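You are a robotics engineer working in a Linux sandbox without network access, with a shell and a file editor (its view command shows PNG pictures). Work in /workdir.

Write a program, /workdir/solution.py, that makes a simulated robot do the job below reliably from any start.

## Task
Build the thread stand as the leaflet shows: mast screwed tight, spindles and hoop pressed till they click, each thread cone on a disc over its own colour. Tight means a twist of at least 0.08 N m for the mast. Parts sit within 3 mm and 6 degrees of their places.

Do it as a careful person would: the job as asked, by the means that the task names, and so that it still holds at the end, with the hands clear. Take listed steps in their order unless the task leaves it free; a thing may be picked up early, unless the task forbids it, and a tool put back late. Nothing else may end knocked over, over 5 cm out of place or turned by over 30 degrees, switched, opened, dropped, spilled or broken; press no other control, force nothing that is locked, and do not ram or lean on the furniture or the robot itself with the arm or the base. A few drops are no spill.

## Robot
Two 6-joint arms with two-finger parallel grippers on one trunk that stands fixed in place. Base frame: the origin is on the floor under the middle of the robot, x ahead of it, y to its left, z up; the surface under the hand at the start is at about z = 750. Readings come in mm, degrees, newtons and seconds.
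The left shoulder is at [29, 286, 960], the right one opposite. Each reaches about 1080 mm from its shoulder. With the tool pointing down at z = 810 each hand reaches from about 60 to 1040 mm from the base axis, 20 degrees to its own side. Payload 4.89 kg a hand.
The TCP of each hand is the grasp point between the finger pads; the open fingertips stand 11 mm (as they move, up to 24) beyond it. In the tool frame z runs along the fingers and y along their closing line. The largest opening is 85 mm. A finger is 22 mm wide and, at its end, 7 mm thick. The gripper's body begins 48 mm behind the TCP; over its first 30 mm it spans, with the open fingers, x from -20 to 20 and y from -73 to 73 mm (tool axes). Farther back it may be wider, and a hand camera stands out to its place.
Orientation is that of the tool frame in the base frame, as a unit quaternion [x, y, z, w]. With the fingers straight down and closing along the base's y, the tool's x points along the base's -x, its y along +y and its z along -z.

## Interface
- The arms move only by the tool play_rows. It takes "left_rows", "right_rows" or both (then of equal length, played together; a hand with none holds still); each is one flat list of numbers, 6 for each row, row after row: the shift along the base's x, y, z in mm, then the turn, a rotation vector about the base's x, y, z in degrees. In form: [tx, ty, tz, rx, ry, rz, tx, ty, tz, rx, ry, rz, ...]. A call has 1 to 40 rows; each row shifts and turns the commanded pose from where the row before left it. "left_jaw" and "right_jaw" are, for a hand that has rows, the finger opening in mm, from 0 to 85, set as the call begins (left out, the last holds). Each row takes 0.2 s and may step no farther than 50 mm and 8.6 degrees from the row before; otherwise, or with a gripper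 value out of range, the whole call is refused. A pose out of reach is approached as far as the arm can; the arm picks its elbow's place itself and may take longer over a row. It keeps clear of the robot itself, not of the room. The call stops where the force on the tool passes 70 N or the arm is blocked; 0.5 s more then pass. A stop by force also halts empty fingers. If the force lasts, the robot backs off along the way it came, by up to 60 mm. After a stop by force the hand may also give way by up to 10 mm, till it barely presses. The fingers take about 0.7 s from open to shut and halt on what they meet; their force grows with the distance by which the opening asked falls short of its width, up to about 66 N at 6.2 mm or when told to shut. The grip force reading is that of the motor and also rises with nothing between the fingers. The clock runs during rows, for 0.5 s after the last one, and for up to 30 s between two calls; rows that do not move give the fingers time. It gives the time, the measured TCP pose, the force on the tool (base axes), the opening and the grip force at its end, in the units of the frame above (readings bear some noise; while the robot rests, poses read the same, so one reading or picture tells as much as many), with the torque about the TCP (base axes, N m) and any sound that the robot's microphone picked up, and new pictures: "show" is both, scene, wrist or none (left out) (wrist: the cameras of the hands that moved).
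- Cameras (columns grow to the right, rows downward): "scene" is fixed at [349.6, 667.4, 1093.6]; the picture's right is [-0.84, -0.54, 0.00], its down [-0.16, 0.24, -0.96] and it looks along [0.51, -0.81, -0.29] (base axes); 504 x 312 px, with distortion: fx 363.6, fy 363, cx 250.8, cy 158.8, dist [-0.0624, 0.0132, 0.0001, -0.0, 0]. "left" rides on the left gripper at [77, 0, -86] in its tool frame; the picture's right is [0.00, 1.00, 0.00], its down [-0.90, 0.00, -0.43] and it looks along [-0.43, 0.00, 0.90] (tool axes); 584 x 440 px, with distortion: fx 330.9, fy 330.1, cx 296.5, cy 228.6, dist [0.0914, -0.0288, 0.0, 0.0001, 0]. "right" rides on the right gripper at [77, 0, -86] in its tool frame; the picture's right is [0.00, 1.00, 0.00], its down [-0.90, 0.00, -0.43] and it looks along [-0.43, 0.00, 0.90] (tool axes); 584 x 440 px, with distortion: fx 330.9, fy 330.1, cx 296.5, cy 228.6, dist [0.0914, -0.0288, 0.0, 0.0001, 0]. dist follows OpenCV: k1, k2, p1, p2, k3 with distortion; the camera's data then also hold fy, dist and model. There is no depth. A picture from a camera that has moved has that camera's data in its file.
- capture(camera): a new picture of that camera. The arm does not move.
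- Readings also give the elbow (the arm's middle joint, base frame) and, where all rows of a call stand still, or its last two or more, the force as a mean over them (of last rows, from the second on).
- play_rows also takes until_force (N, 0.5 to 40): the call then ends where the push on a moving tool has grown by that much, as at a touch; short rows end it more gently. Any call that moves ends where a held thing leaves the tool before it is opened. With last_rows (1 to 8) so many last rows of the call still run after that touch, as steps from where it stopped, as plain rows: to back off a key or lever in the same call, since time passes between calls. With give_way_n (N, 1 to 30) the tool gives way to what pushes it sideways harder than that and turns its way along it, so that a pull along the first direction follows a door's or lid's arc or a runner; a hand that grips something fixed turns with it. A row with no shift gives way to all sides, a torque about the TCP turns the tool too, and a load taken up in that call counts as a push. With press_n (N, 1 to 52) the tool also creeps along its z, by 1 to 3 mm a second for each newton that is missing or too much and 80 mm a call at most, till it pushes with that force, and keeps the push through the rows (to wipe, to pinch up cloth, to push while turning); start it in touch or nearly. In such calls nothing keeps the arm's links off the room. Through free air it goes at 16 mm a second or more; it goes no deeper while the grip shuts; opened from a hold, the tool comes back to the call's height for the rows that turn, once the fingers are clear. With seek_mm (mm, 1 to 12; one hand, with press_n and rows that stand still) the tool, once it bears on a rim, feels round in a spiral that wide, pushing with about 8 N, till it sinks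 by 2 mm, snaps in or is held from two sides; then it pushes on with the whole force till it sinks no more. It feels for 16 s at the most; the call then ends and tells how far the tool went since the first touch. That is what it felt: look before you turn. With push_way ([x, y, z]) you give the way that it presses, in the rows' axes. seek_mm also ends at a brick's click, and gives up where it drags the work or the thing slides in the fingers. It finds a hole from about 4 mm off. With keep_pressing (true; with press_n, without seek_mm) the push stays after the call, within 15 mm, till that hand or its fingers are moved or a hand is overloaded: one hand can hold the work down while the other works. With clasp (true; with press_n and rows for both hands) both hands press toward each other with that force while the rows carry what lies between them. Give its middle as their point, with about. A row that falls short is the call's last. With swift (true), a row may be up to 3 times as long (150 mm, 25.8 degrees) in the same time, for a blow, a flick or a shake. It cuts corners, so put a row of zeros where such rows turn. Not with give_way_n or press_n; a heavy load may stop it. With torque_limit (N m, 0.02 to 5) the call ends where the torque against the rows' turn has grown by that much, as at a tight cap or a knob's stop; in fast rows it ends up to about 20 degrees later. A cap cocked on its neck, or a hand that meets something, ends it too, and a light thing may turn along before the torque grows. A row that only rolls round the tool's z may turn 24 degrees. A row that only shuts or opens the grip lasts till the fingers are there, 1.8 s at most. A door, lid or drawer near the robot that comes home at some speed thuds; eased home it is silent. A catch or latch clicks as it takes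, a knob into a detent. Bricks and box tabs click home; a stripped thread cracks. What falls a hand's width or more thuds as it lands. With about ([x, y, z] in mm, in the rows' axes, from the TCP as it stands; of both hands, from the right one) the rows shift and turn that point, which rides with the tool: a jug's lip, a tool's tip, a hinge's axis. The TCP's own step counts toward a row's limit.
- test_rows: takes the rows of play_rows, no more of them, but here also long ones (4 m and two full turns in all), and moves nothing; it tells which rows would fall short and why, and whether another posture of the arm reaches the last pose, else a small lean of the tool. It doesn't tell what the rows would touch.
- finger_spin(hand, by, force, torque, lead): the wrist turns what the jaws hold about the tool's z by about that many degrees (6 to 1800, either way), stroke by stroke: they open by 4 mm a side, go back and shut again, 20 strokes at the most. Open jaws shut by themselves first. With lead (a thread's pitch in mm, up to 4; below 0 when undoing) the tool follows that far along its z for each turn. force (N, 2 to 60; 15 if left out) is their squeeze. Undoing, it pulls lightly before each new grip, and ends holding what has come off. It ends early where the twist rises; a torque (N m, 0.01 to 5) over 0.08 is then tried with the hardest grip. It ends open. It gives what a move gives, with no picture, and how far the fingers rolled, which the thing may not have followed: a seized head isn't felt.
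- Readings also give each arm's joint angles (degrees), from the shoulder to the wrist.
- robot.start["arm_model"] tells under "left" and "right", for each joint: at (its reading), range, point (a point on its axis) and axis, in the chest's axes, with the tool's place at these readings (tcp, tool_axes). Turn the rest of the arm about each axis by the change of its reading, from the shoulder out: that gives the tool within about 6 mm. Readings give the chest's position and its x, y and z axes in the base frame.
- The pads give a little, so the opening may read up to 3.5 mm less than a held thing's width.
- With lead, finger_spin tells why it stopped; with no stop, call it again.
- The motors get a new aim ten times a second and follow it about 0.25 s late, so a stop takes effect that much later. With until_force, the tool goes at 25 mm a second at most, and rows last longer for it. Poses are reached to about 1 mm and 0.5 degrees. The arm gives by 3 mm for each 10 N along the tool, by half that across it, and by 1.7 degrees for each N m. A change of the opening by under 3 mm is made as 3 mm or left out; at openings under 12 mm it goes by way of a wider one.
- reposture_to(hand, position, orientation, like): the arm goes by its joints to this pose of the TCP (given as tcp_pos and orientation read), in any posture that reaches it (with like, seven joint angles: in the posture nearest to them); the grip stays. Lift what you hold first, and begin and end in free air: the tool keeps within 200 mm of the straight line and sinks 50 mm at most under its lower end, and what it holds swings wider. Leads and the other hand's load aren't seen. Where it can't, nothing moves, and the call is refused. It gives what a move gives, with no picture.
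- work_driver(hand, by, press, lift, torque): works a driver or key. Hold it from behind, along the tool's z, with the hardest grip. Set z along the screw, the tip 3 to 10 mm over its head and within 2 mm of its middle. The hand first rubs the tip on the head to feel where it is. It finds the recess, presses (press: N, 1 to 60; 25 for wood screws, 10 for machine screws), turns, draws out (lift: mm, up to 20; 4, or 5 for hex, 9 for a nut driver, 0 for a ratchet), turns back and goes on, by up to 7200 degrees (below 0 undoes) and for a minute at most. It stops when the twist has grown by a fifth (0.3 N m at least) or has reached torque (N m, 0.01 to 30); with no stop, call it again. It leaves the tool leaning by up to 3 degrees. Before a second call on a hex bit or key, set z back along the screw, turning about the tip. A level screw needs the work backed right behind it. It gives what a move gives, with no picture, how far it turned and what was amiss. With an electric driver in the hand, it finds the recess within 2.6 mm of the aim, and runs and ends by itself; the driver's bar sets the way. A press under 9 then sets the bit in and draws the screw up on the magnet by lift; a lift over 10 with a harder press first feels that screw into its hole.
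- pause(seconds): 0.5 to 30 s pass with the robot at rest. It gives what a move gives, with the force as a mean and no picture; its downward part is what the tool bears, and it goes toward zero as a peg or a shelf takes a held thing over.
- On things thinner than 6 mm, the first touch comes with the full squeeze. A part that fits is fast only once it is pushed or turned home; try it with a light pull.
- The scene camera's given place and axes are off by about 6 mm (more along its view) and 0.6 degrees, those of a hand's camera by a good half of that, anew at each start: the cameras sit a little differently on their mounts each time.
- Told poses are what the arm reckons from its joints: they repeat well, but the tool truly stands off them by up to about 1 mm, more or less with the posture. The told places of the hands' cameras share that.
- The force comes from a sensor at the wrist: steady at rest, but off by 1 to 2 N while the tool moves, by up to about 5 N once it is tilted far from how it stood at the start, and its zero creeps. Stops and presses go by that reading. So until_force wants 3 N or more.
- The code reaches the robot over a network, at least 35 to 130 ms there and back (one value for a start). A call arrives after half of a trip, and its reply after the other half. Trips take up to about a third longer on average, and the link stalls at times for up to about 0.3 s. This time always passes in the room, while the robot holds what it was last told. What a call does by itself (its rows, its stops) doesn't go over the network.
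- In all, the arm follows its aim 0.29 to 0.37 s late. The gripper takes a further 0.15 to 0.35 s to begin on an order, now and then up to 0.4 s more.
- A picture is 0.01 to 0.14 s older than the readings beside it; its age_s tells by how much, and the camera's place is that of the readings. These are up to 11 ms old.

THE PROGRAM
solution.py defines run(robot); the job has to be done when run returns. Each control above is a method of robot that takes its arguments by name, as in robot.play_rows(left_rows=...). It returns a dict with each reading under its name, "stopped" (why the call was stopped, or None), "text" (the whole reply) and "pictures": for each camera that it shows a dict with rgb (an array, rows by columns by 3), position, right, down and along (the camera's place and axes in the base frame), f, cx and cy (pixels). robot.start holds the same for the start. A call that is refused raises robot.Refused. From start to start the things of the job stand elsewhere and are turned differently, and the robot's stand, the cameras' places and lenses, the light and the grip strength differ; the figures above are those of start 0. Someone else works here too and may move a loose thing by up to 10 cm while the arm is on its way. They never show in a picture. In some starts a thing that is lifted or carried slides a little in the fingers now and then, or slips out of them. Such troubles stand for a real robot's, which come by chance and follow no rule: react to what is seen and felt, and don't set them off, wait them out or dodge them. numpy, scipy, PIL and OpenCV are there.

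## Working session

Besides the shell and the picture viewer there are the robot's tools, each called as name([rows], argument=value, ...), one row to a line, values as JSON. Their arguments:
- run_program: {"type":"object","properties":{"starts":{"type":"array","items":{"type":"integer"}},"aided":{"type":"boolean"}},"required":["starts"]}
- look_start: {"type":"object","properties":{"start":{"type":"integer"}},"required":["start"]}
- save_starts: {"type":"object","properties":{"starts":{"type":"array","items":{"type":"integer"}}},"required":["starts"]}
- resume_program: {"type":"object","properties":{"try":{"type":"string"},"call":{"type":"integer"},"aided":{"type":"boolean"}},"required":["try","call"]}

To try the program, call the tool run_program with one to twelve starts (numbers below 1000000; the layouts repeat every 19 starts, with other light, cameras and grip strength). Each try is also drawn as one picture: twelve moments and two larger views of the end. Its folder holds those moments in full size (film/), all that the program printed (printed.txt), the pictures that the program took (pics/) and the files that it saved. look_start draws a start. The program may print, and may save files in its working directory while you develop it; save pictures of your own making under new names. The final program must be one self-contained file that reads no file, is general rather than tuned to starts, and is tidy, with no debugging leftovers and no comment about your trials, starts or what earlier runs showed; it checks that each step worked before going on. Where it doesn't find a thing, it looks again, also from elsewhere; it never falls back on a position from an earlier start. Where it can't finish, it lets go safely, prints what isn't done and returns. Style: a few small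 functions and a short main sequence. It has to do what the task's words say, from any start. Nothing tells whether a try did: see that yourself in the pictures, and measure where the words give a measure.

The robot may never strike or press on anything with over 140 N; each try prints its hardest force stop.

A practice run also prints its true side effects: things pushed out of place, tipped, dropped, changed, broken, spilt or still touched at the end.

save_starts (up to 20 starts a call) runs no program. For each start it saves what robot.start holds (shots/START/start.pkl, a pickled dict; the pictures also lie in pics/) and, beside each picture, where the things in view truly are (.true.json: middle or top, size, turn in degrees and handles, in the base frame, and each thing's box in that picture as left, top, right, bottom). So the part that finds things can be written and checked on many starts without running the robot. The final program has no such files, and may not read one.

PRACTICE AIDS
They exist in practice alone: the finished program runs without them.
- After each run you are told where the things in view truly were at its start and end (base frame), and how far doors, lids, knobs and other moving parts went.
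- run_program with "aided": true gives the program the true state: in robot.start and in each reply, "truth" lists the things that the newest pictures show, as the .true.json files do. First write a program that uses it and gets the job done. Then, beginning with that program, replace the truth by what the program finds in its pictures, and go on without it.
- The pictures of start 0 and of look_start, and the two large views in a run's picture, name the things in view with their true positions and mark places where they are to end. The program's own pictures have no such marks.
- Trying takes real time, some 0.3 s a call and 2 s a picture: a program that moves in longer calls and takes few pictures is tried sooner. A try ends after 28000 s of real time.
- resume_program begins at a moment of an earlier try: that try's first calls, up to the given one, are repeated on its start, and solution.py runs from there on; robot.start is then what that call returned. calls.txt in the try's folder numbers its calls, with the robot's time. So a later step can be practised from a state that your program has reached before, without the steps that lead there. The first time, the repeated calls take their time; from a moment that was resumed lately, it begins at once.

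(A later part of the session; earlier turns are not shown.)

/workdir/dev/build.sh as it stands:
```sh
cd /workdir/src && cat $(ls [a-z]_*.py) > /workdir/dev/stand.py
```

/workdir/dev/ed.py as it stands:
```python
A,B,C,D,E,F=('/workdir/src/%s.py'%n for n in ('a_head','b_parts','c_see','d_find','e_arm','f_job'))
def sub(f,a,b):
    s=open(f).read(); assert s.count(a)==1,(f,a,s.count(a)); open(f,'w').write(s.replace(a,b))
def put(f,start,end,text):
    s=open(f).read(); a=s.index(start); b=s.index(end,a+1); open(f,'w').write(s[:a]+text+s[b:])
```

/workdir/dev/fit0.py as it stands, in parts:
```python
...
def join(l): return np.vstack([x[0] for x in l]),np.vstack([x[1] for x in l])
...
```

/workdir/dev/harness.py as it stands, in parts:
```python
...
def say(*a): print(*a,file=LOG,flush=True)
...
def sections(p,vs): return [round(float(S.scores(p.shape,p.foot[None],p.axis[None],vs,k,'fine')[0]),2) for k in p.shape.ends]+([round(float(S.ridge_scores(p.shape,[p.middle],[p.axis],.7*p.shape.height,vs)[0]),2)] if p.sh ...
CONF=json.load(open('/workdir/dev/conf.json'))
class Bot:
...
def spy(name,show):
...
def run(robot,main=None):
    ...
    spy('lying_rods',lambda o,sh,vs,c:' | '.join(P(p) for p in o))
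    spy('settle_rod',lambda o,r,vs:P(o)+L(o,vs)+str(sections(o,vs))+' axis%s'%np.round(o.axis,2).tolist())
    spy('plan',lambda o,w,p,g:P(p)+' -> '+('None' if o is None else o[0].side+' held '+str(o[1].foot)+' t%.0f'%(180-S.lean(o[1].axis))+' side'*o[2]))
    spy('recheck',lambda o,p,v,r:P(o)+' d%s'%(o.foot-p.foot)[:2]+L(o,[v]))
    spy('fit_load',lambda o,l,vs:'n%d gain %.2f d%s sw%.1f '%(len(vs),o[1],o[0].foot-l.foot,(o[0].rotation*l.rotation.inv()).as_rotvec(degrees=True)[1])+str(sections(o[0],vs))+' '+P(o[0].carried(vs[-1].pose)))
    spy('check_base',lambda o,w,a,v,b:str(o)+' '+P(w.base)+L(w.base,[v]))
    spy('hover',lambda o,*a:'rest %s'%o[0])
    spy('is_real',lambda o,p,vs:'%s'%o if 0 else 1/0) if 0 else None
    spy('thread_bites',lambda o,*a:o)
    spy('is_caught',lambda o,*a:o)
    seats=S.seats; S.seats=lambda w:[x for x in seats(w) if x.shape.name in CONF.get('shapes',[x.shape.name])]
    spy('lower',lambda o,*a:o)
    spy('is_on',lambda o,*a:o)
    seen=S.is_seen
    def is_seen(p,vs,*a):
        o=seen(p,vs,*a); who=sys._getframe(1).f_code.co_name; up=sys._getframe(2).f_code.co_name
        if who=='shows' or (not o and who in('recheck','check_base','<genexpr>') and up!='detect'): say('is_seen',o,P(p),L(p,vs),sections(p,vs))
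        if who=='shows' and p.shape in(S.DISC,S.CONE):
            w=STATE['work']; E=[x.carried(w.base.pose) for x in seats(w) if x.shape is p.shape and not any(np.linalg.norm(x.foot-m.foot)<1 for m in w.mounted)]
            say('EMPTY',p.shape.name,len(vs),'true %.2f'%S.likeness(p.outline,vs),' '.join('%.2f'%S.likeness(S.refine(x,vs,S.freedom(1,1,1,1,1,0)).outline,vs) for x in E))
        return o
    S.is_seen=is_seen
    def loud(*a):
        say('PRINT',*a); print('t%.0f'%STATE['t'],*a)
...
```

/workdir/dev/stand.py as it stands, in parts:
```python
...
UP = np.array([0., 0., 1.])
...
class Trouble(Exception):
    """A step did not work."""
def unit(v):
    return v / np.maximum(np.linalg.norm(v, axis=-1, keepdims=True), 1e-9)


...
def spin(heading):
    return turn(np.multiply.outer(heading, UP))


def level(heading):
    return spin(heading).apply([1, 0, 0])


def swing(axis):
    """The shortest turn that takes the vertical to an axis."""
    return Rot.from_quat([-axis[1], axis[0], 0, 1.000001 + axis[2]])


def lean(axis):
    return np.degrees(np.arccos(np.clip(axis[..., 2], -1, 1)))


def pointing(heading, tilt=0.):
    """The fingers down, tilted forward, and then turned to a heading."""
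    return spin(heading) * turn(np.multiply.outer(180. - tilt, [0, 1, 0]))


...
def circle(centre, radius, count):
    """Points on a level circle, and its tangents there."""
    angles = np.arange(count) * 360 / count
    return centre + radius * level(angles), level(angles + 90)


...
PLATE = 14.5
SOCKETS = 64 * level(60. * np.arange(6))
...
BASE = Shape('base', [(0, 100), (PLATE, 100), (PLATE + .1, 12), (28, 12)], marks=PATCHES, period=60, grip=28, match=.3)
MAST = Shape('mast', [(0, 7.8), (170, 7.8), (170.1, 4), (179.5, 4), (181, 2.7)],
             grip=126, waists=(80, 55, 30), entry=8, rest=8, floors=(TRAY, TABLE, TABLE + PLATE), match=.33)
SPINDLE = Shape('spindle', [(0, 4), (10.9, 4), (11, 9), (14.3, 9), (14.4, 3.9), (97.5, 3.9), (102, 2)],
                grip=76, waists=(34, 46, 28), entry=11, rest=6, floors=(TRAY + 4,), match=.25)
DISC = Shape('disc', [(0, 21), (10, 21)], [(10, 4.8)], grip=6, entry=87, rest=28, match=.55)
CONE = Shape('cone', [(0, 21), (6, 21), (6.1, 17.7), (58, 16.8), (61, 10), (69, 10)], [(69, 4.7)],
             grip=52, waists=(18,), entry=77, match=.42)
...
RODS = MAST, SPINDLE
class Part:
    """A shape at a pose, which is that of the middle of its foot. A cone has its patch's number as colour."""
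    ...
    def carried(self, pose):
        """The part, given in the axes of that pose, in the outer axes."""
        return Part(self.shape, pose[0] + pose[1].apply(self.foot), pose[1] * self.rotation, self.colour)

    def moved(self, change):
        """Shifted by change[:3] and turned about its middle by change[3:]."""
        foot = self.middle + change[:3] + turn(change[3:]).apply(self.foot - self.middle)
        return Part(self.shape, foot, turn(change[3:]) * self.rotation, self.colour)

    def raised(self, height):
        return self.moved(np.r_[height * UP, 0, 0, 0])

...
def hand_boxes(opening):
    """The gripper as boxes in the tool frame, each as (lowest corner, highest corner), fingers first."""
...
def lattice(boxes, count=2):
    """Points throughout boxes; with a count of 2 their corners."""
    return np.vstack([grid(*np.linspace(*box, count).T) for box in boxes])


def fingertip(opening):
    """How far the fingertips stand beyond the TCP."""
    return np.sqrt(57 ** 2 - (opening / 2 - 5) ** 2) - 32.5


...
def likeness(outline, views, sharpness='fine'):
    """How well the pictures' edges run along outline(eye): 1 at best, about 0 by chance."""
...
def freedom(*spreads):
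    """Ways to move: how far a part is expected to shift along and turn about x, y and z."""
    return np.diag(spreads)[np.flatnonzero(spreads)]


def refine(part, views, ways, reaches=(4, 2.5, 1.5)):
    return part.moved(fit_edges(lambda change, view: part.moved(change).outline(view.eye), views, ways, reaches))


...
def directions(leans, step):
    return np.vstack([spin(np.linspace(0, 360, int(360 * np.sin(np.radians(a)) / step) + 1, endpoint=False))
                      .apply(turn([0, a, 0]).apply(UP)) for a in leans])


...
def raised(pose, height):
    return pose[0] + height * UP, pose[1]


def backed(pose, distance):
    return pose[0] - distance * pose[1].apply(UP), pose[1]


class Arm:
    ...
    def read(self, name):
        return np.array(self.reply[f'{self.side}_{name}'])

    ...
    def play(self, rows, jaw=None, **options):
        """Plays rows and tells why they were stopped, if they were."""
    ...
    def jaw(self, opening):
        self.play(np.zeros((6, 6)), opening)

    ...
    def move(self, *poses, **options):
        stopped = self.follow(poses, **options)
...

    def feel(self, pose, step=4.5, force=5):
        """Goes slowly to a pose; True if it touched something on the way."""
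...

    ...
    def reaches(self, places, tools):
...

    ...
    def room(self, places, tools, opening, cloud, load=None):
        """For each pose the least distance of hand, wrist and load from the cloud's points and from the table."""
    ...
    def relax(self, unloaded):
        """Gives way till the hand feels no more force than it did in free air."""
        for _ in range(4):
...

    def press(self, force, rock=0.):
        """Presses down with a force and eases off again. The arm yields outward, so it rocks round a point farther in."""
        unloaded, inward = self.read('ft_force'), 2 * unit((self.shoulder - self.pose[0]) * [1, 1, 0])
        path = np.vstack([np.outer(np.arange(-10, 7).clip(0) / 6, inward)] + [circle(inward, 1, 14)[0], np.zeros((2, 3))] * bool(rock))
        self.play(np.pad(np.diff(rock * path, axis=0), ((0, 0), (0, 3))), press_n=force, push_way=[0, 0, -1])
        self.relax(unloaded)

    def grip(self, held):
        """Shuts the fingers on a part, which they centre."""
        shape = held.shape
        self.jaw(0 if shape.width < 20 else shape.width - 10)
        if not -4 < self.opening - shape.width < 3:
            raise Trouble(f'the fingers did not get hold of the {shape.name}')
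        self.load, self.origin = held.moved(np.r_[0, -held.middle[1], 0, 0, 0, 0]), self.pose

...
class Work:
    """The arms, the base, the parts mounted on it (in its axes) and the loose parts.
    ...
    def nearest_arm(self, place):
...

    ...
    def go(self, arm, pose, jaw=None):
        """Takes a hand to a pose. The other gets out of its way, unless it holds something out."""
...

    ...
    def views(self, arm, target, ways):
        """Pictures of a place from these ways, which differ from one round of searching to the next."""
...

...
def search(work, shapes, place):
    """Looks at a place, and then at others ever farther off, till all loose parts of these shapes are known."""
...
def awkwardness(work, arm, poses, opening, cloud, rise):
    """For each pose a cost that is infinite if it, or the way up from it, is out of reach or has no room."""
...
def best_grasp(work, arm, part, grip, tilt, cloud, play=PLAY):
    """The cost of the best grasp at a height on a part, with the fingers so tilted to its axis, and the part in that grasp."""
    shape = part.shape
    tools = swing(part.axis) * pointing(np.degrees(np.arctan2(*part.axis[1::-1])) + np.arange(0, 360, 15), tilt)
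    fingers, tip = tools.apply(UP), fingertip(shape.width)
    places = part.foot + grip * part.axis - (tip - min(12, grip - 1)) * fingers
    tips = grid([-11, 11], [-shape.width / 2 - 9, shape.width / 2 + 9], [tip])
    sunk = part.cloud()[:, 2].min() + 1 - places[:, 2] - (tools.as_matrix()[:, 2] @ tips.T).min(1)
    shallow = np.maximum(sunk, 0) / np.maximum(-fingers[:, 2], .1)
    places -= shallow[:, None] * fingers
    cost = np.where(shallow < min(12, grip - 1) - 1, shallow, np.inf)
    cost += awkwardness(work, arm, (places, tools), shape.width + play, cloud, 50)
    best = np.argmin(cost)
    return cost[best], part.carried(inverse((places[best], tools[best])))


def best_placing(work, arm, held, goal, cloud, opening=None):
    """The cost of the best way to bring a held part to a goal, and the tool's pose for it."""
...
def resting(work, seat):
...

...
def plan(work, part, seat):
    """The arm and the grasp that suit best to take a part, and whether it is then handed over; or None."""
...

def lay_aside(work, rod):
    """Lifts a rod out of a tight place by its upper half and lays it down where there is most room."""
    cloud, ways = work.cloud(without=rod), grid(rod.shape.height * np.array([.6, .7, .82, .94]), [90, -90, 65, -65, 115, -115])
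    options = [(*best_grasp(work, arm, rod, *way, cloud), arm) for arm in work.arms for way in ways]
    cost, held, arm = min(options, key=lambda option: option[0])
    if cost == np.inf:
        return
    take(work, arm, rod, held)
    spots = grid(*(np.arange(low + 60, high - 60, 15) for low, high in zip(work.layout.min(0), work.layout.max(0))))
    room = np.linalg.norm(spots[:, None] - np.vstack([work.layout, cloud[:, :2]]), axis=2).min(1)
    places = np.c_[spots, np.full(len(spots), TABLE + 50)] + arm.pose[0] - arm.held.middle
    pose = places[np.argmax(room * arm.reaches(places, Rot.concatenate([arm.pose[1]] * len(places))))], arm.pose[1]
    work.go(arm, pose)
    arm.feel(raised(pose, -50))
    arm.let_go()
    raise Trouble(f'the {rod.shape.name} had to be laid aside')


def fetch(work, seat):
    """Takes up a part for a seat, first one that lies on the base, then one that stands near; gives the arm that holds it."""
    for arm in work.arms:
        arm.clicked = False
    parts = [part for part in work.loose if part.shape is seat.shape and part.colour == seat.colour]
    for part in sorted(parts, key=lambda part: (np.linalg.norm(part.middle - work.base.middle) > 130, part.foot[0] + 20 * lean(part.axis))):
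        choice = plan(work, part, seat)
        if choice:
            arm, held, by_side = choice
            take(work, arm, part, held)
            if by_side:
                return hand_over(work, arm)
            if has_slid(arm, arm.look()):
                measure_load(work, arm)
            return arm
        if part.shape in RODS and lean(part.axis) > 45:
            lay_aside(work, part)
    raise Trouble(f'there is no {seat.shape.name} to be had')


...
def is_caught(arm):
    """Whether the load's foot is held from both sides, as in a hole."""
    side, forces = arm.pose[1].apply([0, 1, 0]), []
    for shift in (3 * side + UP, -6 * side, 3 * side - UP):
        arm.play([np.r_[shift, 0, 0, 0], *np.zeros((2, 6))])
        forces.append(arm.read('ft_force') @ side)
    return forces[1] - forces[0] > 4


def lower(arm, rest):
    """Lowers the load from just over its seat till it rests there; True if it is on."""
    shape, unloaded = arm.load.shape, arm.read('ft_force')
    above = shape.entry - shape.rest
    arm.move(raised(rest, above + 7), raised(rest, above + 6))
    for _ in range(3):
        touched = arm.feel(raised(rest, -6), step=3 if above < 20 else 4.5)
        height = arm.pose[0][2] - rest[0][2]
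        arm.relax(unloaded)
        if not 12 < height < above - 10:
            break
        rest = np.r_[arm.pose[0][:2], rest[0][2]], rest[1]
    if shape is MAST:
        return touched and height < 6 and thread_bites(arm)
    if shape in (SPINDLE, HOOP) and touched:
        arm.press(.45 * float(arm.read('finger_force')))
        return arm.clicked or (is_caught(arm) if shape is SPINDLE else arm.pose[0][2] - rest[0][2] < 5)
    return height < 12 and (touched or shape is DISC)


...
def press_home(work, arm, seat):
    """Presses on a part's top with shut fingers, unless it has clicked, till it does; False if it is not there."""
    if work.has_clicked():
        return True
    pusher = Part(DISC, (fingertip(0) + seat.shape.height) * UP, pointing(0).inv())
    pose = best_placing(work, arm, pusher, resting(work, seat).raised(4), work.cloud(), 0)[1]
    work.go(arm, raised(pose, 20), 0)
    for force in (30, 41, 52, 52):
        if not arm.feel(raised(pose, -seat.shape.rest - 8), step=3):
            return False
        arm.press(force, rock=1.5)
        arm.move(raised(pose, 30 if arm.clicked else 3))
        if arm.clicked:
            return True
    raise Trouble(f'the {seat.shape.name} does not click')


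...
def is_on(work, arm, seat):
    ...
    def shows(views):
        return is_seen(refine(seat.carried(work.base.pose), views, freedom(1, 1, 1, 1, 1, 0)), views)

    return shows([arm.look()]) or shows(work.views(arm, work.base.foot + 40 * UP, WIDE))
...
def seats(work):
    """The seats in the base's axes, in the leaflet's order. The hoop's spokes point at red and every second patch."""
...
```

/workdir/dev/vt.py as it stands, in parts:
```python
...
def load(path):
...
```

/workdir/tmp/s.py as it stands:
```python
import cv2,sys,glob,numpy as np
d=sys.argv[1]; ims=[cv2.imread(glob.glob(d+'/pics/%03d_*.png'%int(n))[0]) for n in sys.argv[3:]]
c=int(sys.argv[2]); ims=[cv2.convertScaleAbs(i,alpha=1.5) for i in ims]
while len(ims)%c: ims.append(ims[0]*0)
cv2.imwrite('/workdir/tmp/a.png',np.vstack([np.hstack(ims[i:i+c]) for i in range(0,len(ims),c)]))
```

```bash
cd /workdir; cat > dev/u3.py <<'EOF'
import re,glob,numpy as np,sys
R=[]
for f in sorted(glob.glob('/workdir/runs/0*/log.txt')):
    if int(f.split('/')[-2][:3])<int(sys.argv[1]): continue
    L=open(f).read().split('\n'); sh=None
    for i,l in enumerate(L):
        if l.startswith('plan'): sh=re.match(r'plan ([a-z]+)',l).group(1); n=0
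        m=re.match(r'hover rest \[(.*?)\]',l)
        if m: rest=np.array(m.group(1).split(),float); rows=[]
        m=re.search(r'#\d+ t\d+ . play (.*?)\[(.*?)\] h(-?\d+) l\d+ F \[(.*?)\]',l)
        if m and sh and 'rest' in dir(): rows.append((m.group(1),np.array(m.group(2).split(),float),np.radians(float(m.group(3))),np.array(m.group(4).split(),float),'snap' in l))
        if l.startswith('lower') and sh=='spindle':
            n+=1; t=[r for r in rows if 'until' in r[0]]; p=[r for r in rows if 'press_n' in r[0]]
            c=np.nan
            if L[i-1].startswith('is_caught'): c=(rows[-2][3]-rows[-3][3])@[-np.sin(rows[-1][2]),np.cos(rows[-1][2]),0]
            nxt=next((x for x in L[i+1:] if x.startswith(('plan','PRINT','END'))),'')
            if t and p: R.append((f.split('/')[-2],n,t[-1][1][2]-rest[2],p[-1][1][2]-rest[2],p[-1][3][2],c,any(r[4] for r in rows),'True' in l,'not on its seat' in nxt,(t[-1][1]-rest)[:2].round(1)))
            rows=[]
ok=[r for r in R if r[7] and not r[8]]; bad=[r for r in R if not r[7] or r[8]]
print(len(ok),'touch',np.percentile([r[2] for r in ok],[0,5,50,95,100]).round(1),'after press',np.percentile([r[3] for r in ok if not r[6]],[0,5,50,95,100]).round(1),'caught',np.nanpercentile([r[5] for r in ok],[0,5,50,100]).round(1),'clicked',sum(r[6] for r in ok))
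for r in bad+[r for r in ok if r[2]>2.5 or r[1]>1]: print(r[0],r[1],'touch %.1f press %.1f F %.0f caught %.1f'%r[2:6],r[6:9],r[9])
EOF
dev/py dev/u3.py 17
```

```text
201 touch [-2.4 -0.9  1.4  5.3  7.3] after press [-8.6 -3.7 -2.   1.2  5.6] caught [4.2 6.6 7.8 9.3] clicked 127
017_start71 1 touch 5.3 press 4.8 F 6 caught nan (False, False, False) [-0.3 -0.3]
019_start69 1 touch 3.9 press 3.9 F 25 caught 3.0 (False, False, False) [ 0.5 -0.1]
019_start69 2 touch 3.8 press 3.8 F 25 caught 0.3 (False, False, False) [ 2.2 -0.1]
019_start69 3 touch 3.7 press 3.7 F 25 caught 1.0 (False, False, False) [-0.4  1.4]
019_start69 4 touch 3.8 press 3.8 F 25 caught 1.9 (False, False, False) [-1.3  0.1]
019_start69 5 touch 3.6 press 3.5 F 26 caught 0.4 (False, False, False) [ 0.4 -1.5]
019_start69 6 touch 4.6 press 4.6 F 25 caught -0.1 (False, False, False) [ 0.3 -0.2]
019_start69 7 touch 4.6 press 4.4 F 26 caught 0.1 (False, False, False) [ 1.5 -0.4]
019_start69 8 touch 4.4 press 4.3 F 25 caught 0.8 (False, False, False) [-0.7  2.1]
019_start69 9 touch 4.5 press 4.4 F 25 caught 2.8 (False, False, False) [-1.7  0.2]
022_start110 1 touch -0.5 press -0.3 F 26 caught 2.1 (False, False, False) [-0.3 -0.4]
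022_start110 2 touch -0.9 press -0.9 F 25 caught 2.1 (False, False, False) [1.8 0.4]
022_start110 3 touch -0.9 press -0.9 F 25 caught 1.9 (False, False, False) [0.3 1.2]
022_start110 4 touch -1.0 press -1.1 F 25 caught 3.4 (False, False, False) [-1.7  0.4]
022_start110 1 touch 2.7 press 2.3 F 25 caught 1.4 (False, False, False) [-0.4 -0.6]
022_start110 2 touch 2.3 press 1.8 F 26 caught 2.2 (False, False, False) [1.8 0.5]
022_start110 3 touch 2.3 press 1.9 F 26 caught 0.5 (False, False, False) [-0.2  1.6]
022_start110 4 touch 2.0 press 1.4 F 25 caught 1.7 (False, False, False) [-1.7 -0.5]
022_start110 5 touch 0.8 press -10.0 F 25 caught 0.4 (False, False, False) [ 0.1 -0.4]
025_start1020 1 touch 5.9 press 5.9 F 15 caught 1.9 (False, False, False) [0.2 0.4]
025_start1020 1 touch 5.7 press 5.5 F 14 caught 3.0 (False, False, True) [0.  0.1]
025_start1020 2 touch 5.5 press 5.6 F 16 caught 3.6 (False, False, True) [0.8 0.9]
025_start1020 3 touch 5.6 press 5.4 F 16 caught 3.6 (False, False, True) [0.3 2.6]
025_start1020 4 touch 5.0 press 5.1 F 16 caught 5.0 (False, True, True) [-1.3  1.5]
017_start58 1 touch 2.8 press -5.5 F 3 caught nan (True, True, False) [0.3 0.5]
017_start58 1 touch 3.2 press -5.3 F 2 caught nan (True, True, False) [-0.5  0.2]
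017_start64 1 touch 4.1 press -3.4 F 7 caught nan (False, True, False) [-0.3  0.2]
017_start64 1 touch 5.4 press -6.9 F 2 caught nan (True, True, False) [0.5 0.1]
017_start64 1 touch 2.7 press -2.7 F 6 caught nan (False, True, False) [-1.   0.7]
017_start67 1 touch 7.0 press -4.6 F -5 caught nan (True, True, False) [-0.5 -0.5]
017_start70 1 touch 5.7 press -4.9 F 1 caught nan (True, True, False) [0.1 0.3]
017_start71 2 touch 0.9 press -1.8 F 8 caught nan (False, True, False) [1.8 0.6]
017_start71 1 touch 4.5 press -2.3 F 8 caught nan (False, True, False) [0.6 0.1]
017_start73 1 touch 2.6 press -2.0 F 8 caught nan (False, True, False) [ 0.  -0.5]
017_start73 1 touch 5.1 press -5.9 F 0 caught nan (True, True, False) [0.2 0.5]
018_start57 1 touch 5.1 press -1.5 F 20 caught 7.1 (False, True, False) [0.1 0.1]
018_start62 1 touch 4.9 press -2.1 F 19 caught 7.2 (False, True, False) [0.  0.5]
018_start62 1 touch 3.2 press 0.1 F 18 caught 7.4 (False, True, False) [0.1 0. ]
018_start62 1 touch 4.0 press 0.0 F 20 caught 7.1 (False, True, False) [-0.7 -0.2]
018_start65 1 touch 5.7 press 5.5 F 22 caught 7.6 (False, True, False) [ 0.  -0.1]
018_start65 1 touch 5.1 press -5.8 F 22 caught nan (True, True, False) [0.2 0. ]
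018_start65 1 touch 5.5 press -6.1 F 20 caught nan (True, True, False) [-0.1  0.2]
018_start66 1 touch 5.1 press -6.0 F 24 caught nan (True, True, False) [-0.4  0.5]
018_start66 1 touch 5.3 press -5.9 F 25 caught nan (True, True, False) [-0.1  0.7]
019_start69 10 touch 4.3 press 3.3 F 24 caught 8.6 (False, True, False) [ 0.3 -1. ]
019_start69 1 touch 5.3 press -5.9 F 23 caught nan (True, True, False) [ 0.2 -0.3]
019_start74 1 touch 5.7 press 1.1 F 22 caught 7.8 (False, True, False) [ 0.5 -0.6]
019_start77 1 touch 3.0 press -3.0 F 20 caught nan (True, True, False) [-0.2 -0.1]
019_start77 1 touch 4.1 press -2.8 F 19 caught 7.5 (False, True, False) [0.5 0.4]
019_start77 1 touch 5.1 press 0.9 F 20 caught 8.0 (False, True, False) [0.6 0.6]
022_start107 1 touch 4.0 press -4.7 F 27 caught nan (True, True, False) [-0.2 -0.1]
022_start107 1 touch 3.2 press -6.5 F 27 caught nan (True, True, False) [0.5 0. ]
022_start110 5 touch -2.4 press -8.6 F 25 caught 9.3 (False, True, False) [ 0.4 -1.5]
022_start110 1 touch 7.3 press 1.3 F 26 caught 9.2 (False, True, False) [0.1 0. ]
022_start112 1 touch 4.8 press 0.2 F 24 caught 7.3 (False, True, False) [0.5 0.1]
022_start113 1 touch 5.5 press -1.9 F 17 caught 8.7 (False, True, False) [ 0.5 -0.7]
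022_start113 1 touch 4.8 press -6.3 F 18 caught nan (True, True, False) [ 0.6 -0.3]
022_start113 1 touch 3.8 press 0.8 F 16 caught 6.0 (False, True, False) [0.1 0.2]
022_start97 1 touch 2.6 press -1.3 F 24 caught 6.6 (False, True, False) [-0.7 -0.2]
023_start114 1 touch 4.6 press -6.6 F 26 caught nan (True, True, False) [ 0.4 -0.3]
023_start118 1 touch 5.0 press -6.7 F 32 caught nan (True, True, False) [0.6 0.2]
023_start118 1 touch 4.5 press -6.1 F 34 caught nan (True, True, False) [ 0.2 -0.1]
023_start125 1 touch 4.5 press 0.1 F 17 caught 6.9 (False, True, False) [ 0. -1.]
023_start131 1 touch 4.4 press -6.2 F 24 caught nan (True, True, False) [0.4 0. ]
023_start131 1 touch 4.9 press -6.0 F 23 caught nan (True, True, False) [0.2 0.1]
023_start132 1 touch 2.7 press -2.1 F 20 caught 7.6 (False, True, False) [ 0.4 -0.1]
025_start1020 2 touch 5.6 press 5.6 F 14 caught 4.2 (False, True, False) [1.8 1. ]
025_start1020 1 touch 4.4 press -2.2 F 15 caught 8.0 (False, True, False) [0.6 0.1]
```

```bash
cd /workdir; cat > dev/p2.py <<'EOF'
"""feasibility of lifting out rods that lie inside the ring"""
from tv import *
import pickle, itertools
class R: pass
R.start=pickle.load(open('/workdir/shots/0/start.pkl','rb'))
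def cases(sh,n,seed=0,rmax=75):
  rng=np.random.default_rng(seed)
  for trial in range(n):
    w=Work(R); w.base=Part(BASE,[710,rng.uniform(-60,60),750],spin(rng.uniform(0,360))); w.layout=np.array([[480,-380],[900,380]]); k=int(rng.integers(0,6))
    w.mounted=[Part(MAST,28*UP)]+[Part(SPINDLE,s+16*UP) for s in (SOCKETS[:k] if sh is SPINDLE else SOCKETS)]
    if sh in(DISC,CONE): w.mounted+=[Part(DISC,s+31*UP) for s in (SOCKETS[:k] if sh is DISC else SOCKETS)]
    if sh is CONE: w.mounted+=[Part(CONE,s+41*UP) for s in SOCKETS[:k]]
    seat=Part(sh,SOCKETS[k]+{SPINDLE:16,DISC:31,CONE:41}[sh]*UP)
    cl=w.cloud(); cl=cl[cl[:,2]>766]; cl=np.vstack([cl,cl[cl[:,2]<779]-8*UP])
    for _ in range(50000):
        ax=unit(level(rng.uniform(0,360))-.055*UP) if sh is not DISC else UP; r=rmax*np.sqrt(rng.uniform()); m=w.base.foot+r*level(rng.uniform(0,360))+(PLATE+(5 if sh is DISC else 6.9 if sh is SPINDLE else sh.radius))*UP
        p=Part(sh,m-ax*sh.height/2,swing(ax)); l=cl-p.foot; h=l@ax; d=np.linalg.norm(l-h[:,None]*ax,axis=1)
        if not ((d<np.interp(h,*sh.profile.T,left=-9,right=-9)+1)).any(): break
    w.loose=[p]; yield w,p,seat,k,int(r)
if __name__=='__main__':
  res=[]
  for w,p,seat,k,r in cases(SPINDLE,int(sys.argv[2]),int(sys.argv[1])):
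    if plan(w,p,seat): res.append((1,1,1,1,1)); continue
    cloud=w.cloud(without=p); f=lambda G,T,play: any(best_grasp(w,a,p,g,s*t,cloud,play)[0]<np.inf for a in w.arms for g in G for t in T for s in (1,-1))
    G0=102*np.array([.6,.7,.82,.94]); G1=[26,36,48,60,72,84,96,102]
    res.append((0,f(G0,(90,65,115),16),f(G1,(90,65,115),16),f(G1,(90,77,103,65,115,52,128),16),f(G1,(90,77,103,65,115,52,128),8)))
    if not res[-1][-1]: print(k,r,end='; ')
  print(np.mean(res,0),len(res))
EOF
(dev/py dev/p2.py 0 40 > tmp/a0.txt & dev/py dev/p2.py 1 40 > tmp/a1.txt; wait); cat tmp/a0.txt tmp/a1.txt
```

```text
4 29; 5 36; 1 46; 5 59; 5 26; 3 45; 3 47; 4 54; 4 33; 2 39; 4 47; [0.47 0.65 0.65 0.68 0.72] 40
2 18; 0 27; 5 47; 4 44; 5 32; 3 58; 5 37; 5 31; [0.2  0.55 0.72 0.75 0.8 ] 40
```

```bash
cd /workdir; cat > dev/p3.py <<'EOF'
"""feasibility of pushing rods out"""
from p2 import *
G1=102*np.linspace(.25,.94,7); T1=range(50,131,13)
def can(w,p,seat):
    w.loose=[p]; cloud=w.cloud(without=p)
    return any(best_grasp(w,a,p,g,s*t,cloud)[0]<np.inf for g in G1[::-1] for t in T1 for s in (1,-1) for a in w.arms)
TOOLS=Rot.concatenate([swing(a)*pointing(np.arange(-135.,136,15)) for a in directions((0,12,24,36),12)])
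def reach(w,p,start,way,cloud):
    best=0
    for a in w.arms:
        tools=TOOLS; places=start-tools.apply(UP)*fingertip(0)
        low=(tools.as_matrix()[:,2]@lattice(hand_boxes(0)[:2]).T).min(1)+places[:,2]; places[:,2]+=start[2]-low
        for d in range(0,71,10):
            ok=a.reaches(places+d*way,tools)
            if ok.any(): ok[ok]=a.room(places[ok]+d*way,tools[ok],0,cloud)>2
            if not ok.any(): break
            places,tools=places[ok],tools[ok]; best=max(best,d)
    return best
for w,p,seat,k,r in cases(SPINDLE,int(sys.argv[2]),int(sys.argv[1])):
    if can(w,p,seat): continue
    cloud=w.cloud(without=p); cloud=cloud[cloud[:,2]>766]; ax=unit(p.axis*[1,1,0]); out=''
    for s in (1,-1):
        end=p.middle-s*ax*(51+13); end[2]=766
        push=max(reach(w,p,end,s*ax,cloud)-4,0); drag=max(reach(w,p,p.middle+s*ax*c+4*UP,s*ax,cloud) for c in (-40,-20,0,15,30,42))
        free=0
        for d in range(0,72,2):
            l=cloud[cloud[:,2]<779]*[1,1,0]-(p.foot+s*ax*d)*[1,1,0]; h=l@ax
            if (np.linalg.norm(l-h[:,None]*ax,axis=1)<np.interp(h,*p.shape.profile.T,left=-9,right=-9)-2).any(): break
            free=d
        ok=[can(w,p.moved(np.r_[s*ax*min(x,free),0,0,0]),seat) for x in (push,drag)]
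        out+=' | free %d push %d drag %d %s'%(free,push,drag,np.int8(ok))
    print(k,r,out,flush=True)
EOF
(timeout 550 dev/py dev/p3.py 0 40 > tmp/a0.txt & timeout 550 dev/py dev/p3.py 1 40 > tmp/a1.txt; wait); cat tmp/a0.txt tmp/a1.txt
```

```text
4 29  | free 70 push 6 drag 70 [0 1] | free 38 push 46 drag 30 [0 0]
4 33  | free 70 push 66 drag 60 [1 1] | free 70 push 6 drag 70 [0 1]
5 36  | free 70 push 36 drag 40 [0 0] | free 70 push 6 drag 70 [0 1]
1 46  | free 70 push 46 drag 70 [0 0] | free 70 push 36 drag 70 [1 1]
5 59  | free 34 push 36 drag 70 [0 0] | free 70 push 6 drag 70 [0 1]
5 26  | free 70 push 6 drag 70 [0 1] | free 70 push 56 drag 50 [1 1]
3 45  | free 20 push 36 drag 40 [0 0] | free 70 push 0 drag 70 [0 1]
3 47  | free 70 push 66 drag 70 [1 1] | free 70 push 66 drag 70 [1 1]
4 54  | free 12 push 6 drag 70 [0 1] | free 32 push 26 drag 70 [1 1]
4 33  | free 34 push 26 drag 10 [0 0] | free 70 push 0 drag 70 [0 1]
2 39  | free 70 push 46 drag 60 [1 1] | free 70 push 16 drag 70 [1 1]
4 47  | free 70 push 0 drag 70 [0 1] | free 16 push 26 drag 40 [0 0]
0 33  | free 62 push 56 drag 70 [1 1] | free 22 push 26 drag 70 [1 1]
2 18  | free 22 push 0 drag 70 [0 0] | free 28 push 56 drag 70 [1 1]
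4 51  | free 70 push 66 drag 70 [0 0] | free 70 push 0 drag 70 [0 1]
1 39  | free 70 push 46 drag 70 [1 1] | free 70 push 66 drag 70 [0 0]
0 27  | free 70 push 56 drag 70 [1 1] | free 70 push 0 drag 70 [0 1]
5 47  | free 24 push 36 drag 20 [0 0] | free 70 push 0 drag 70 [0 1]
4 44  | free 70 push 0 drag 70 [0 1] | free 70 push 26 drag 30 [0 0]
4 52  | free 70 push 0 drag 70 [0 1] | free 2 push 66 drag 70 [0 0]
5 32  | free 70 push 36 drag 30 [0 0] | free 70 push 6 drag 70 [0 1]
3 58  | free 10 push 16 drag 70 [1 1] | free 36 push 56 drag 50 [0 0]
3 46  | free 70 push 0 drag 70 [0 1] | free 22 push 66 drag 70 [0 0]
5 37  | free 70 push 6 drag 70 [0 1] | free 70 push 16 drag 70 [0 1]
5 31  | free 70 push 6 drag 70 [0 1] | free 70 push 66 drag 70 [1 1]
3 44  | free 70 push 66 drag 70 [0 0] | free 70 push 16 drag 70 [0 1]
2 38  | free 70 push 66 drag 70 [1 1] | free 70 push 66 drag 70 [0 0]
3 34  | free 70 push 16 drag 70 [1 1] | free 70 push 66 drag 70 [1 1]
```

```bash
cd /workdir; cp src/*.py old/ctx7/; cat > tmp/e.py <<'EOF'
import sys; sys.path.insert(0,'/workdir/dev')
from ed import *
put(E,"    def press(self","    def grip(self",'''    def press(self, force, radius=0.):
        """Presses down with a force and eases off again. With a radius it circles, round a point farther in, as the arm yields outward."""
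        unloaded, inward = self.read('ft_force'), force / 14 * unit((self.shoulder - self.pose[0]) * [1, 1, 0])
        path = [np.outer(np.arange(-10, 7).clip(0) / 6, inward), circle(inward, radius, 14)[0], np.zeros((2, 3))]
        shifts = np.diff(np.vstack(path), axis=0) if radius else np.zeros((16, 3))
        self.play(np.pad(shifts, ((0, 0), (0, 3))), press_n=force, push_way=[0, 0, -1])
        self.relax(unloaded)

''')
sub(F,"arm.press(force, rock=1.5)","arm.press(force, 1.5)")
sub(F,"""        arm.press(.45 * float(arm.read('finger_force')))
""","""        arm.press(.45 * float(arm.read('finger_force')), 1.8 * (shape is SPINDLE and height > 3))
""")
sub(F,"return forces[1] - forces[0] > 4","return forces[1] - forces[0] > 5.8")
put(F,"def lay_aside","def fetch",'''def can_slide(part, shift, cloud):
    """Whether a part can slide by a shift without running into what stands as high as it does."""
    heights = part.cloud()[:, 2] + 4
    posts = cloud[(cloud[:, 2] > heights.min()) & (cloud[:, 2] < heights.max())] * [1, 1, 0] + part.middle * UP
    x, y, z = ((posts - part.foot - np.multiply.outer(np.linspace(.1, 1, 30), shift)[:, None]) @ part.rotation.as_matrix()).T
    return (np.hypot(x, y) > np.interp(z, *part.shape.profile.T, left=0, right=0) - 2).all()


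def drags(work, part, seat):
    """Ways to drag a disc, or a lying part along its length, to where it can be taken: as cost, arm, tool pose and shift."""
    shape, cloud = part.shape, work.cloud()
    length, thickness, step = (shape.width, shape.height, 20) if shape is DISC else (shape.height, shape.width, 180)
    tools = Rot.concatenate([swing(axis) * pointing(np.arange(-135., 136, 15)) for axis in directions((0, 12, 24, 36), 14)])
    for distance, way in itertools.product((40, 70, 100), level(bearing(part.axis) + np.arange(0, 360, step))):
        if can_slide(part, distance * way, cloud) and plan(work, part.moved(np.r_[distance * way, 0, 0, 0]), seat):
            for arm, share in itertools.product(work.arms, (-.3, 0, .3)):
                spot = part.middle + share * length * (way if shape is DISC else part.axis) + thickness / 2 * UP
                places = spot - fingertip(0) * tools.apply(UP)
                cost = np.max([awkwardness(work, arm, (places + k * way, tools), 0, cloud, 50) for k in np.linspace(0, distance, 5)], 0)
                best = np.argmin(cost)
                yield cost[best] + distance / 10, arm, (places[best], tools[best]), distance * way


def drag_out(work, part, seat):
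    """Drags a part that no grasp can get at, with shut fingers on its top."""
    work.loose.remove(part)
    cost, arm, pose, shift = min(itertools.islice(drags(work, part, seat), 24), key=lambda drag: drag[0], default=[np.inf] * 4)
    if cost == np.inf:
        return
    work.go(arm, backed(pose, 70), 0)
    if arm.feel(backed(pose, -6)) and np.linalg.norm(arm.pose[0] - pose[0]) < 9:
        arm.play([np.zeros(6)] * 4 + [np.r_[shift / 30, 0, 0, 0]] * 30, press_n=5, push_way=[0, 0, -1])
    else:
        work.blocked.append(pose)
    arm.move(backed(arm.pose, 20))
    raise Trouble(f'the {part.shape.name} had to be dragged out')


''')
sub(F,"""        if part.shape in RODS and lean(part.axis) > 45:
            lay_aside(work, part)
""","""        if part.shape is DISC or lean(part.axis) > 60:
            drag_out(work, part, seat)
""")
sub(F,"np.degrees(np.arctan2(*part.axis[1::-1])) + np.arange(0, 360, 15)","bearing(part.axis) + np.arange(0, 360, 15)")
sub(A,'''def swing(axis):''','''def bearing(way):
    return np.degrees(np.arctan2(way[1], way[0]))


def swing(axis):''')
sub(F,"""        return is_seen(refine(seat.carried(work.base.pose), views, freedom(1, 1, 1, 1, 1, 0)), views)
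""","""        return is_seen(refine(seat.carried(work.base.pose), views, freedom(1, 1, 1, 1, 1, 0)), views, .3 if seat.shape is DISC else .42)
""")
H='/workdir/dev/harness.py'
sub(H,"""    def loud(*a):""","""    put=S.put_on; puts={}
    def put_on(w,arm,seat):
        n=seat.shape.name; puts[n]=puts.get(n,0)+1; rng=arm.robot.rng
        if n not in STATE.setdefault('ring',{}): c=CONF.get('ring',{}).get(n,[0,1]); STATE['ring'][n]=rng.choice(np.arange(1,c[1]+1),c[0],replace=False)
        if puts[n] in STATE['ring'][n]:
            say('INJECT ring',n); goal=S.resting(w,seat); side=rng.choice([-1,1]); d=S.spin(side*rng.uniform(15,30)).apply(goal.foot-w.base.foot)*[1,1,0]
            goal=S.Part(seat.shape,w.base.foot+d*.62+(32 if n=='spindle' else 125)*S.UP)
            c,pose=S.best_placing(w,arm,arm.load,goal,w.cloud())
            if c<np.inf:
                w.go(arm,S.raised(pose,40)); arm.feel(pose); wd=arm.load.shape.width; arm.load=None
                if n=='spindle': arm.play([np.r_[0,0,0,S.unit(d)*4*side]]*2+[np.zeros(6)]*2)
                arm.jaw(wd+22); raise S.Trouble('injected')
        return put(w,arm,seat)
    S.put_on=put_on
    ison=S.is_on
    def is_on(w,arm,seat):
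        o=ison(w,arm,seat)
        if CONF.get('wide') and o and arm.robot.rng.uniform()<CONF['wide']:
            vs=w.views(arm,w.base.foot+40*S.UP,S.WIDE); f=lambda x:'%.2f'%S.likeness(S.refine(x.carried(w.base.pose),vs,S.freedom(1,1,1,1,1,0)).outline,vs)
            say('EMPTY',seat.shape.name,3,'true',f(seat),*[f(x) for x in seats(w) if x.shape is seat.shape and not any(np.linalg.norm(x.foot-m.foot)<1 for m in w.mounted)])
        return o
    S.is_on=is_on
    def loud(*a):""")
sub(H,"""    spy('thread_bites'""","""    spy('drag_out',lambda o,*a:'none')
    spy('thread_bites'""")
EOF
python3 tmp/e.py; sh dev/build.sh; cat > dev/p4.py <<'EOF'
from p2 import *
sh={'spindle':SPINDLE,'disc':DISC,'cone':CONE}[sys.argv[1]]; out=[]
for w,p,seat,k,r in cases(sh,int(sys.argv[2]),1,int(sys.argv[3])):
    if plan(w,p,seat): out.append('.'); continue
    t=time.time(); w.loose=[]; d=min(itertools.islice(drags(w,p,seat),24),key=lambda d:d[0],default=[np.inf]*4)
    out.append('[X k%d r%d %.0fs]'%(k,r,time.time()-t) if d[0]==np.inf else '[c%.0f d%.0f l%.0f %.0fs]'%(d[0],np.linalg.norm(d[3]),lean(-d[2][1].apply(UP)),time.time()-t))
print(''.join(out))
EOF
(timeout 550 dev/py dev/p4.py spindle 24 75 > tmp/a0.txt 2>&1 & timeout 550 dev/py dev/p4.py disc 30 100 > tmp/a1.txt 2>&1; wait); cat tmp/a0.txt tmp/a1.txt
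```

```text
.[X k0 r33 0s][X k2 r18 0s][c16 d40 l36 18s][c19 d40 l36 24s][c19 d40 l12 17s][c30 d70 l24 4s][c11 d40 l12 18s][c18 d40 l36 21s][c16 d70 l0 14s][c20 d40 l36 14s][c18 d70 l36 28s][c12 d40 l0 41s][c32 d70 l36 24s][c10 d40 l0 17s]...[c19 d40 l36 28s][X k3 r58 0s][c27 d70 l12 10s]..[c16 d40 l12 28s]
..[X k5 r40 19s].[c14 d40 l12 48s].......[c23 d40 l36 34s]..[c12 d40 l12 35s].[X k3 r36 1s].[X k4 r35 0s]....[c11 d40 l0 43s].[X k4 r37 23s].[c12 d40 l0 39s].
```

```bash
cd /workdir; cat > tmp/e.py <<'EOF'
import sys; sys.path.insert(0,'/workdir/dev')
from ed import *
put(F,"def can_slide","def fetch",'''def jams(part, shift, cloud):
    """Whether a part that slides by a shift runs into something that stands as high as it does."""
    heights = part.cloud()[:, 2] + 4
    posts = cloud[(cloud[:, 2] > heights.min()) & (cloud[:, 2] < heights.max())] * [1, 1, 0] + part.middle * UP
    x, y, z = ((posts - part.foot - np.outer(np.linspace(.1, 1, 30), shift)[:, None]) @ part.rotation.as_matrix()).T
    return (np.hypot(x, y) < np.interp(z, *part.shape.profile.T, left=0, right=0) - 2).any()


def drags(work, arm, part, seat):
    """Ways to drag a disc, or a lying part along its length, to where it can be taken: as cost, tool pose and shift."""
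    shape, cloud = part.shape, work.cloud()
    length, thickness, step = (shape.width, shape.height, 20) if shape is DISC else (shape.height, shape.width, 180)
    tools = Rot.concatenate([swing(axis) * pointing(np.arange(-135., 136, 15)) for axis in directions((0, 12, 24, 36), 14)])
    shifts = [distance * way for distance in (45, 70, 100) for way in level(bearing(part.axis) + np.arange(0, 360, step))]
    for shift in sorted(shifts, key=lambda shift: jams(part, shift, cloud)):
        for share in (-.3, 0, .3) if plan(work, part.moved(np.r_[shift, 0, 0, 0]), seat) else ():
            spot = part.middle + share * length * (unit(shift) if shape is DISC else part.axis) + thickness / 2 * UP
            places = spot - fingertip(0) * tools.apply(UP)
            cost = np.max([awkwardness(work, arm, (places + t * shift, tools), 0, cloud, 50) for t in np.linspace(0, 1, 5)], 0)
            best = np.argmin(cost)
            if cost[best] < np.inf:
                yield cost[best] + 40 * jams(part, shift, cloud), (places[best], tools[best]), shift


def drag_out(work, part, seat):
    """Drags a part that no grasp can get at, with shut fingers on its top."""
    arm = work.nearest_arm(part.middle)
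    work.loose.remove(part)
    options = list(itertools.islice(drags(work, arm, part, seat), 9))
    if options:
        _, pose, shift = min(options, key=lambda option: option[0])
        work.go(arm, backed(pose, 70), 0)
        if arm.feel(backed(pose, -6)) and np.linalg.norm(arm.pose[0] - pose[0]) < 9:
            arm.play([np.zeros(6)] * 4 + [np.r_[shift / 30, 0, 0, 0]] * 30, press_n=5, push_way=[0, 0, -1])
        work.blocked.append(pose)
        arm.move(backed(arm.pose, 20))
        raise Trouble(f'the {part.shape.name} had to be dragged out')


''')
sub('/workdir/dev/p4.py',"itertools.islice(drags(w,p,seat),24),key=lambda d:d[0],default=[np.inf]*4)","itertools.islice(drags(w,w.nearest_arm(p.middle),p,seat),9),key=lambda d:d[0],default=[np.inf]*4); d=[d[0],0,*d[1:]]")
EOF
python3 tmp/e.py; sh dev/build.sh; (timeout 550 dev/py dev/p4.py spindle 24 75 > tmp/a0.txt 2>&1 & timeout 550 dev/py dev/p4.py disc 30 100 > tmp/a1.txt 2>&1; wait); cat tmp/a0.txt tmp/a1.txt; echo '{"shapes":["mast","spindle"],"ring":{"spindle":[2,7]},"limit":1700,"seed":2}' > dev/conf.json; cat solution.py
```

```text
.[c58 d45 l36 8s][c58 d100 l36 11s][c12 d45 l36 14s][c15 d70 l36 14s][c15 d45 l12 14s][c23 d70 l24 10s][c7 d45 l12 12s][c14 d45 l36 13s][c9 d70 l0 8s][c16 d45 l36 7s][c11 d70 l36 16s][c8 d45 l0 22s][c25 d70 l36 14s][c6 d45 l0 9s]...[c13 d100 l36 15s][c56 d100 l36 11s][c20 d100 l24 13s]..[c9 d100 l24 16s]
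import sys; sys.path.insert(0,'/workdir/dev')
from harness import run
```

```bash
cd /workdir; cat dev/conf.json tmp/a1.txt; grep -c "def drag_out" dev/stand.py; cat solution.py; ls runs | tail -2
```

```text
{"shapes":["mast","spindle"],"ring":{"spindle":[2,7]},"limit":1700,"seed":2}
1
import sys; sys.path.insert(0,'/workdir/dev')
from harness import run
024_start1023
025_start1020
```

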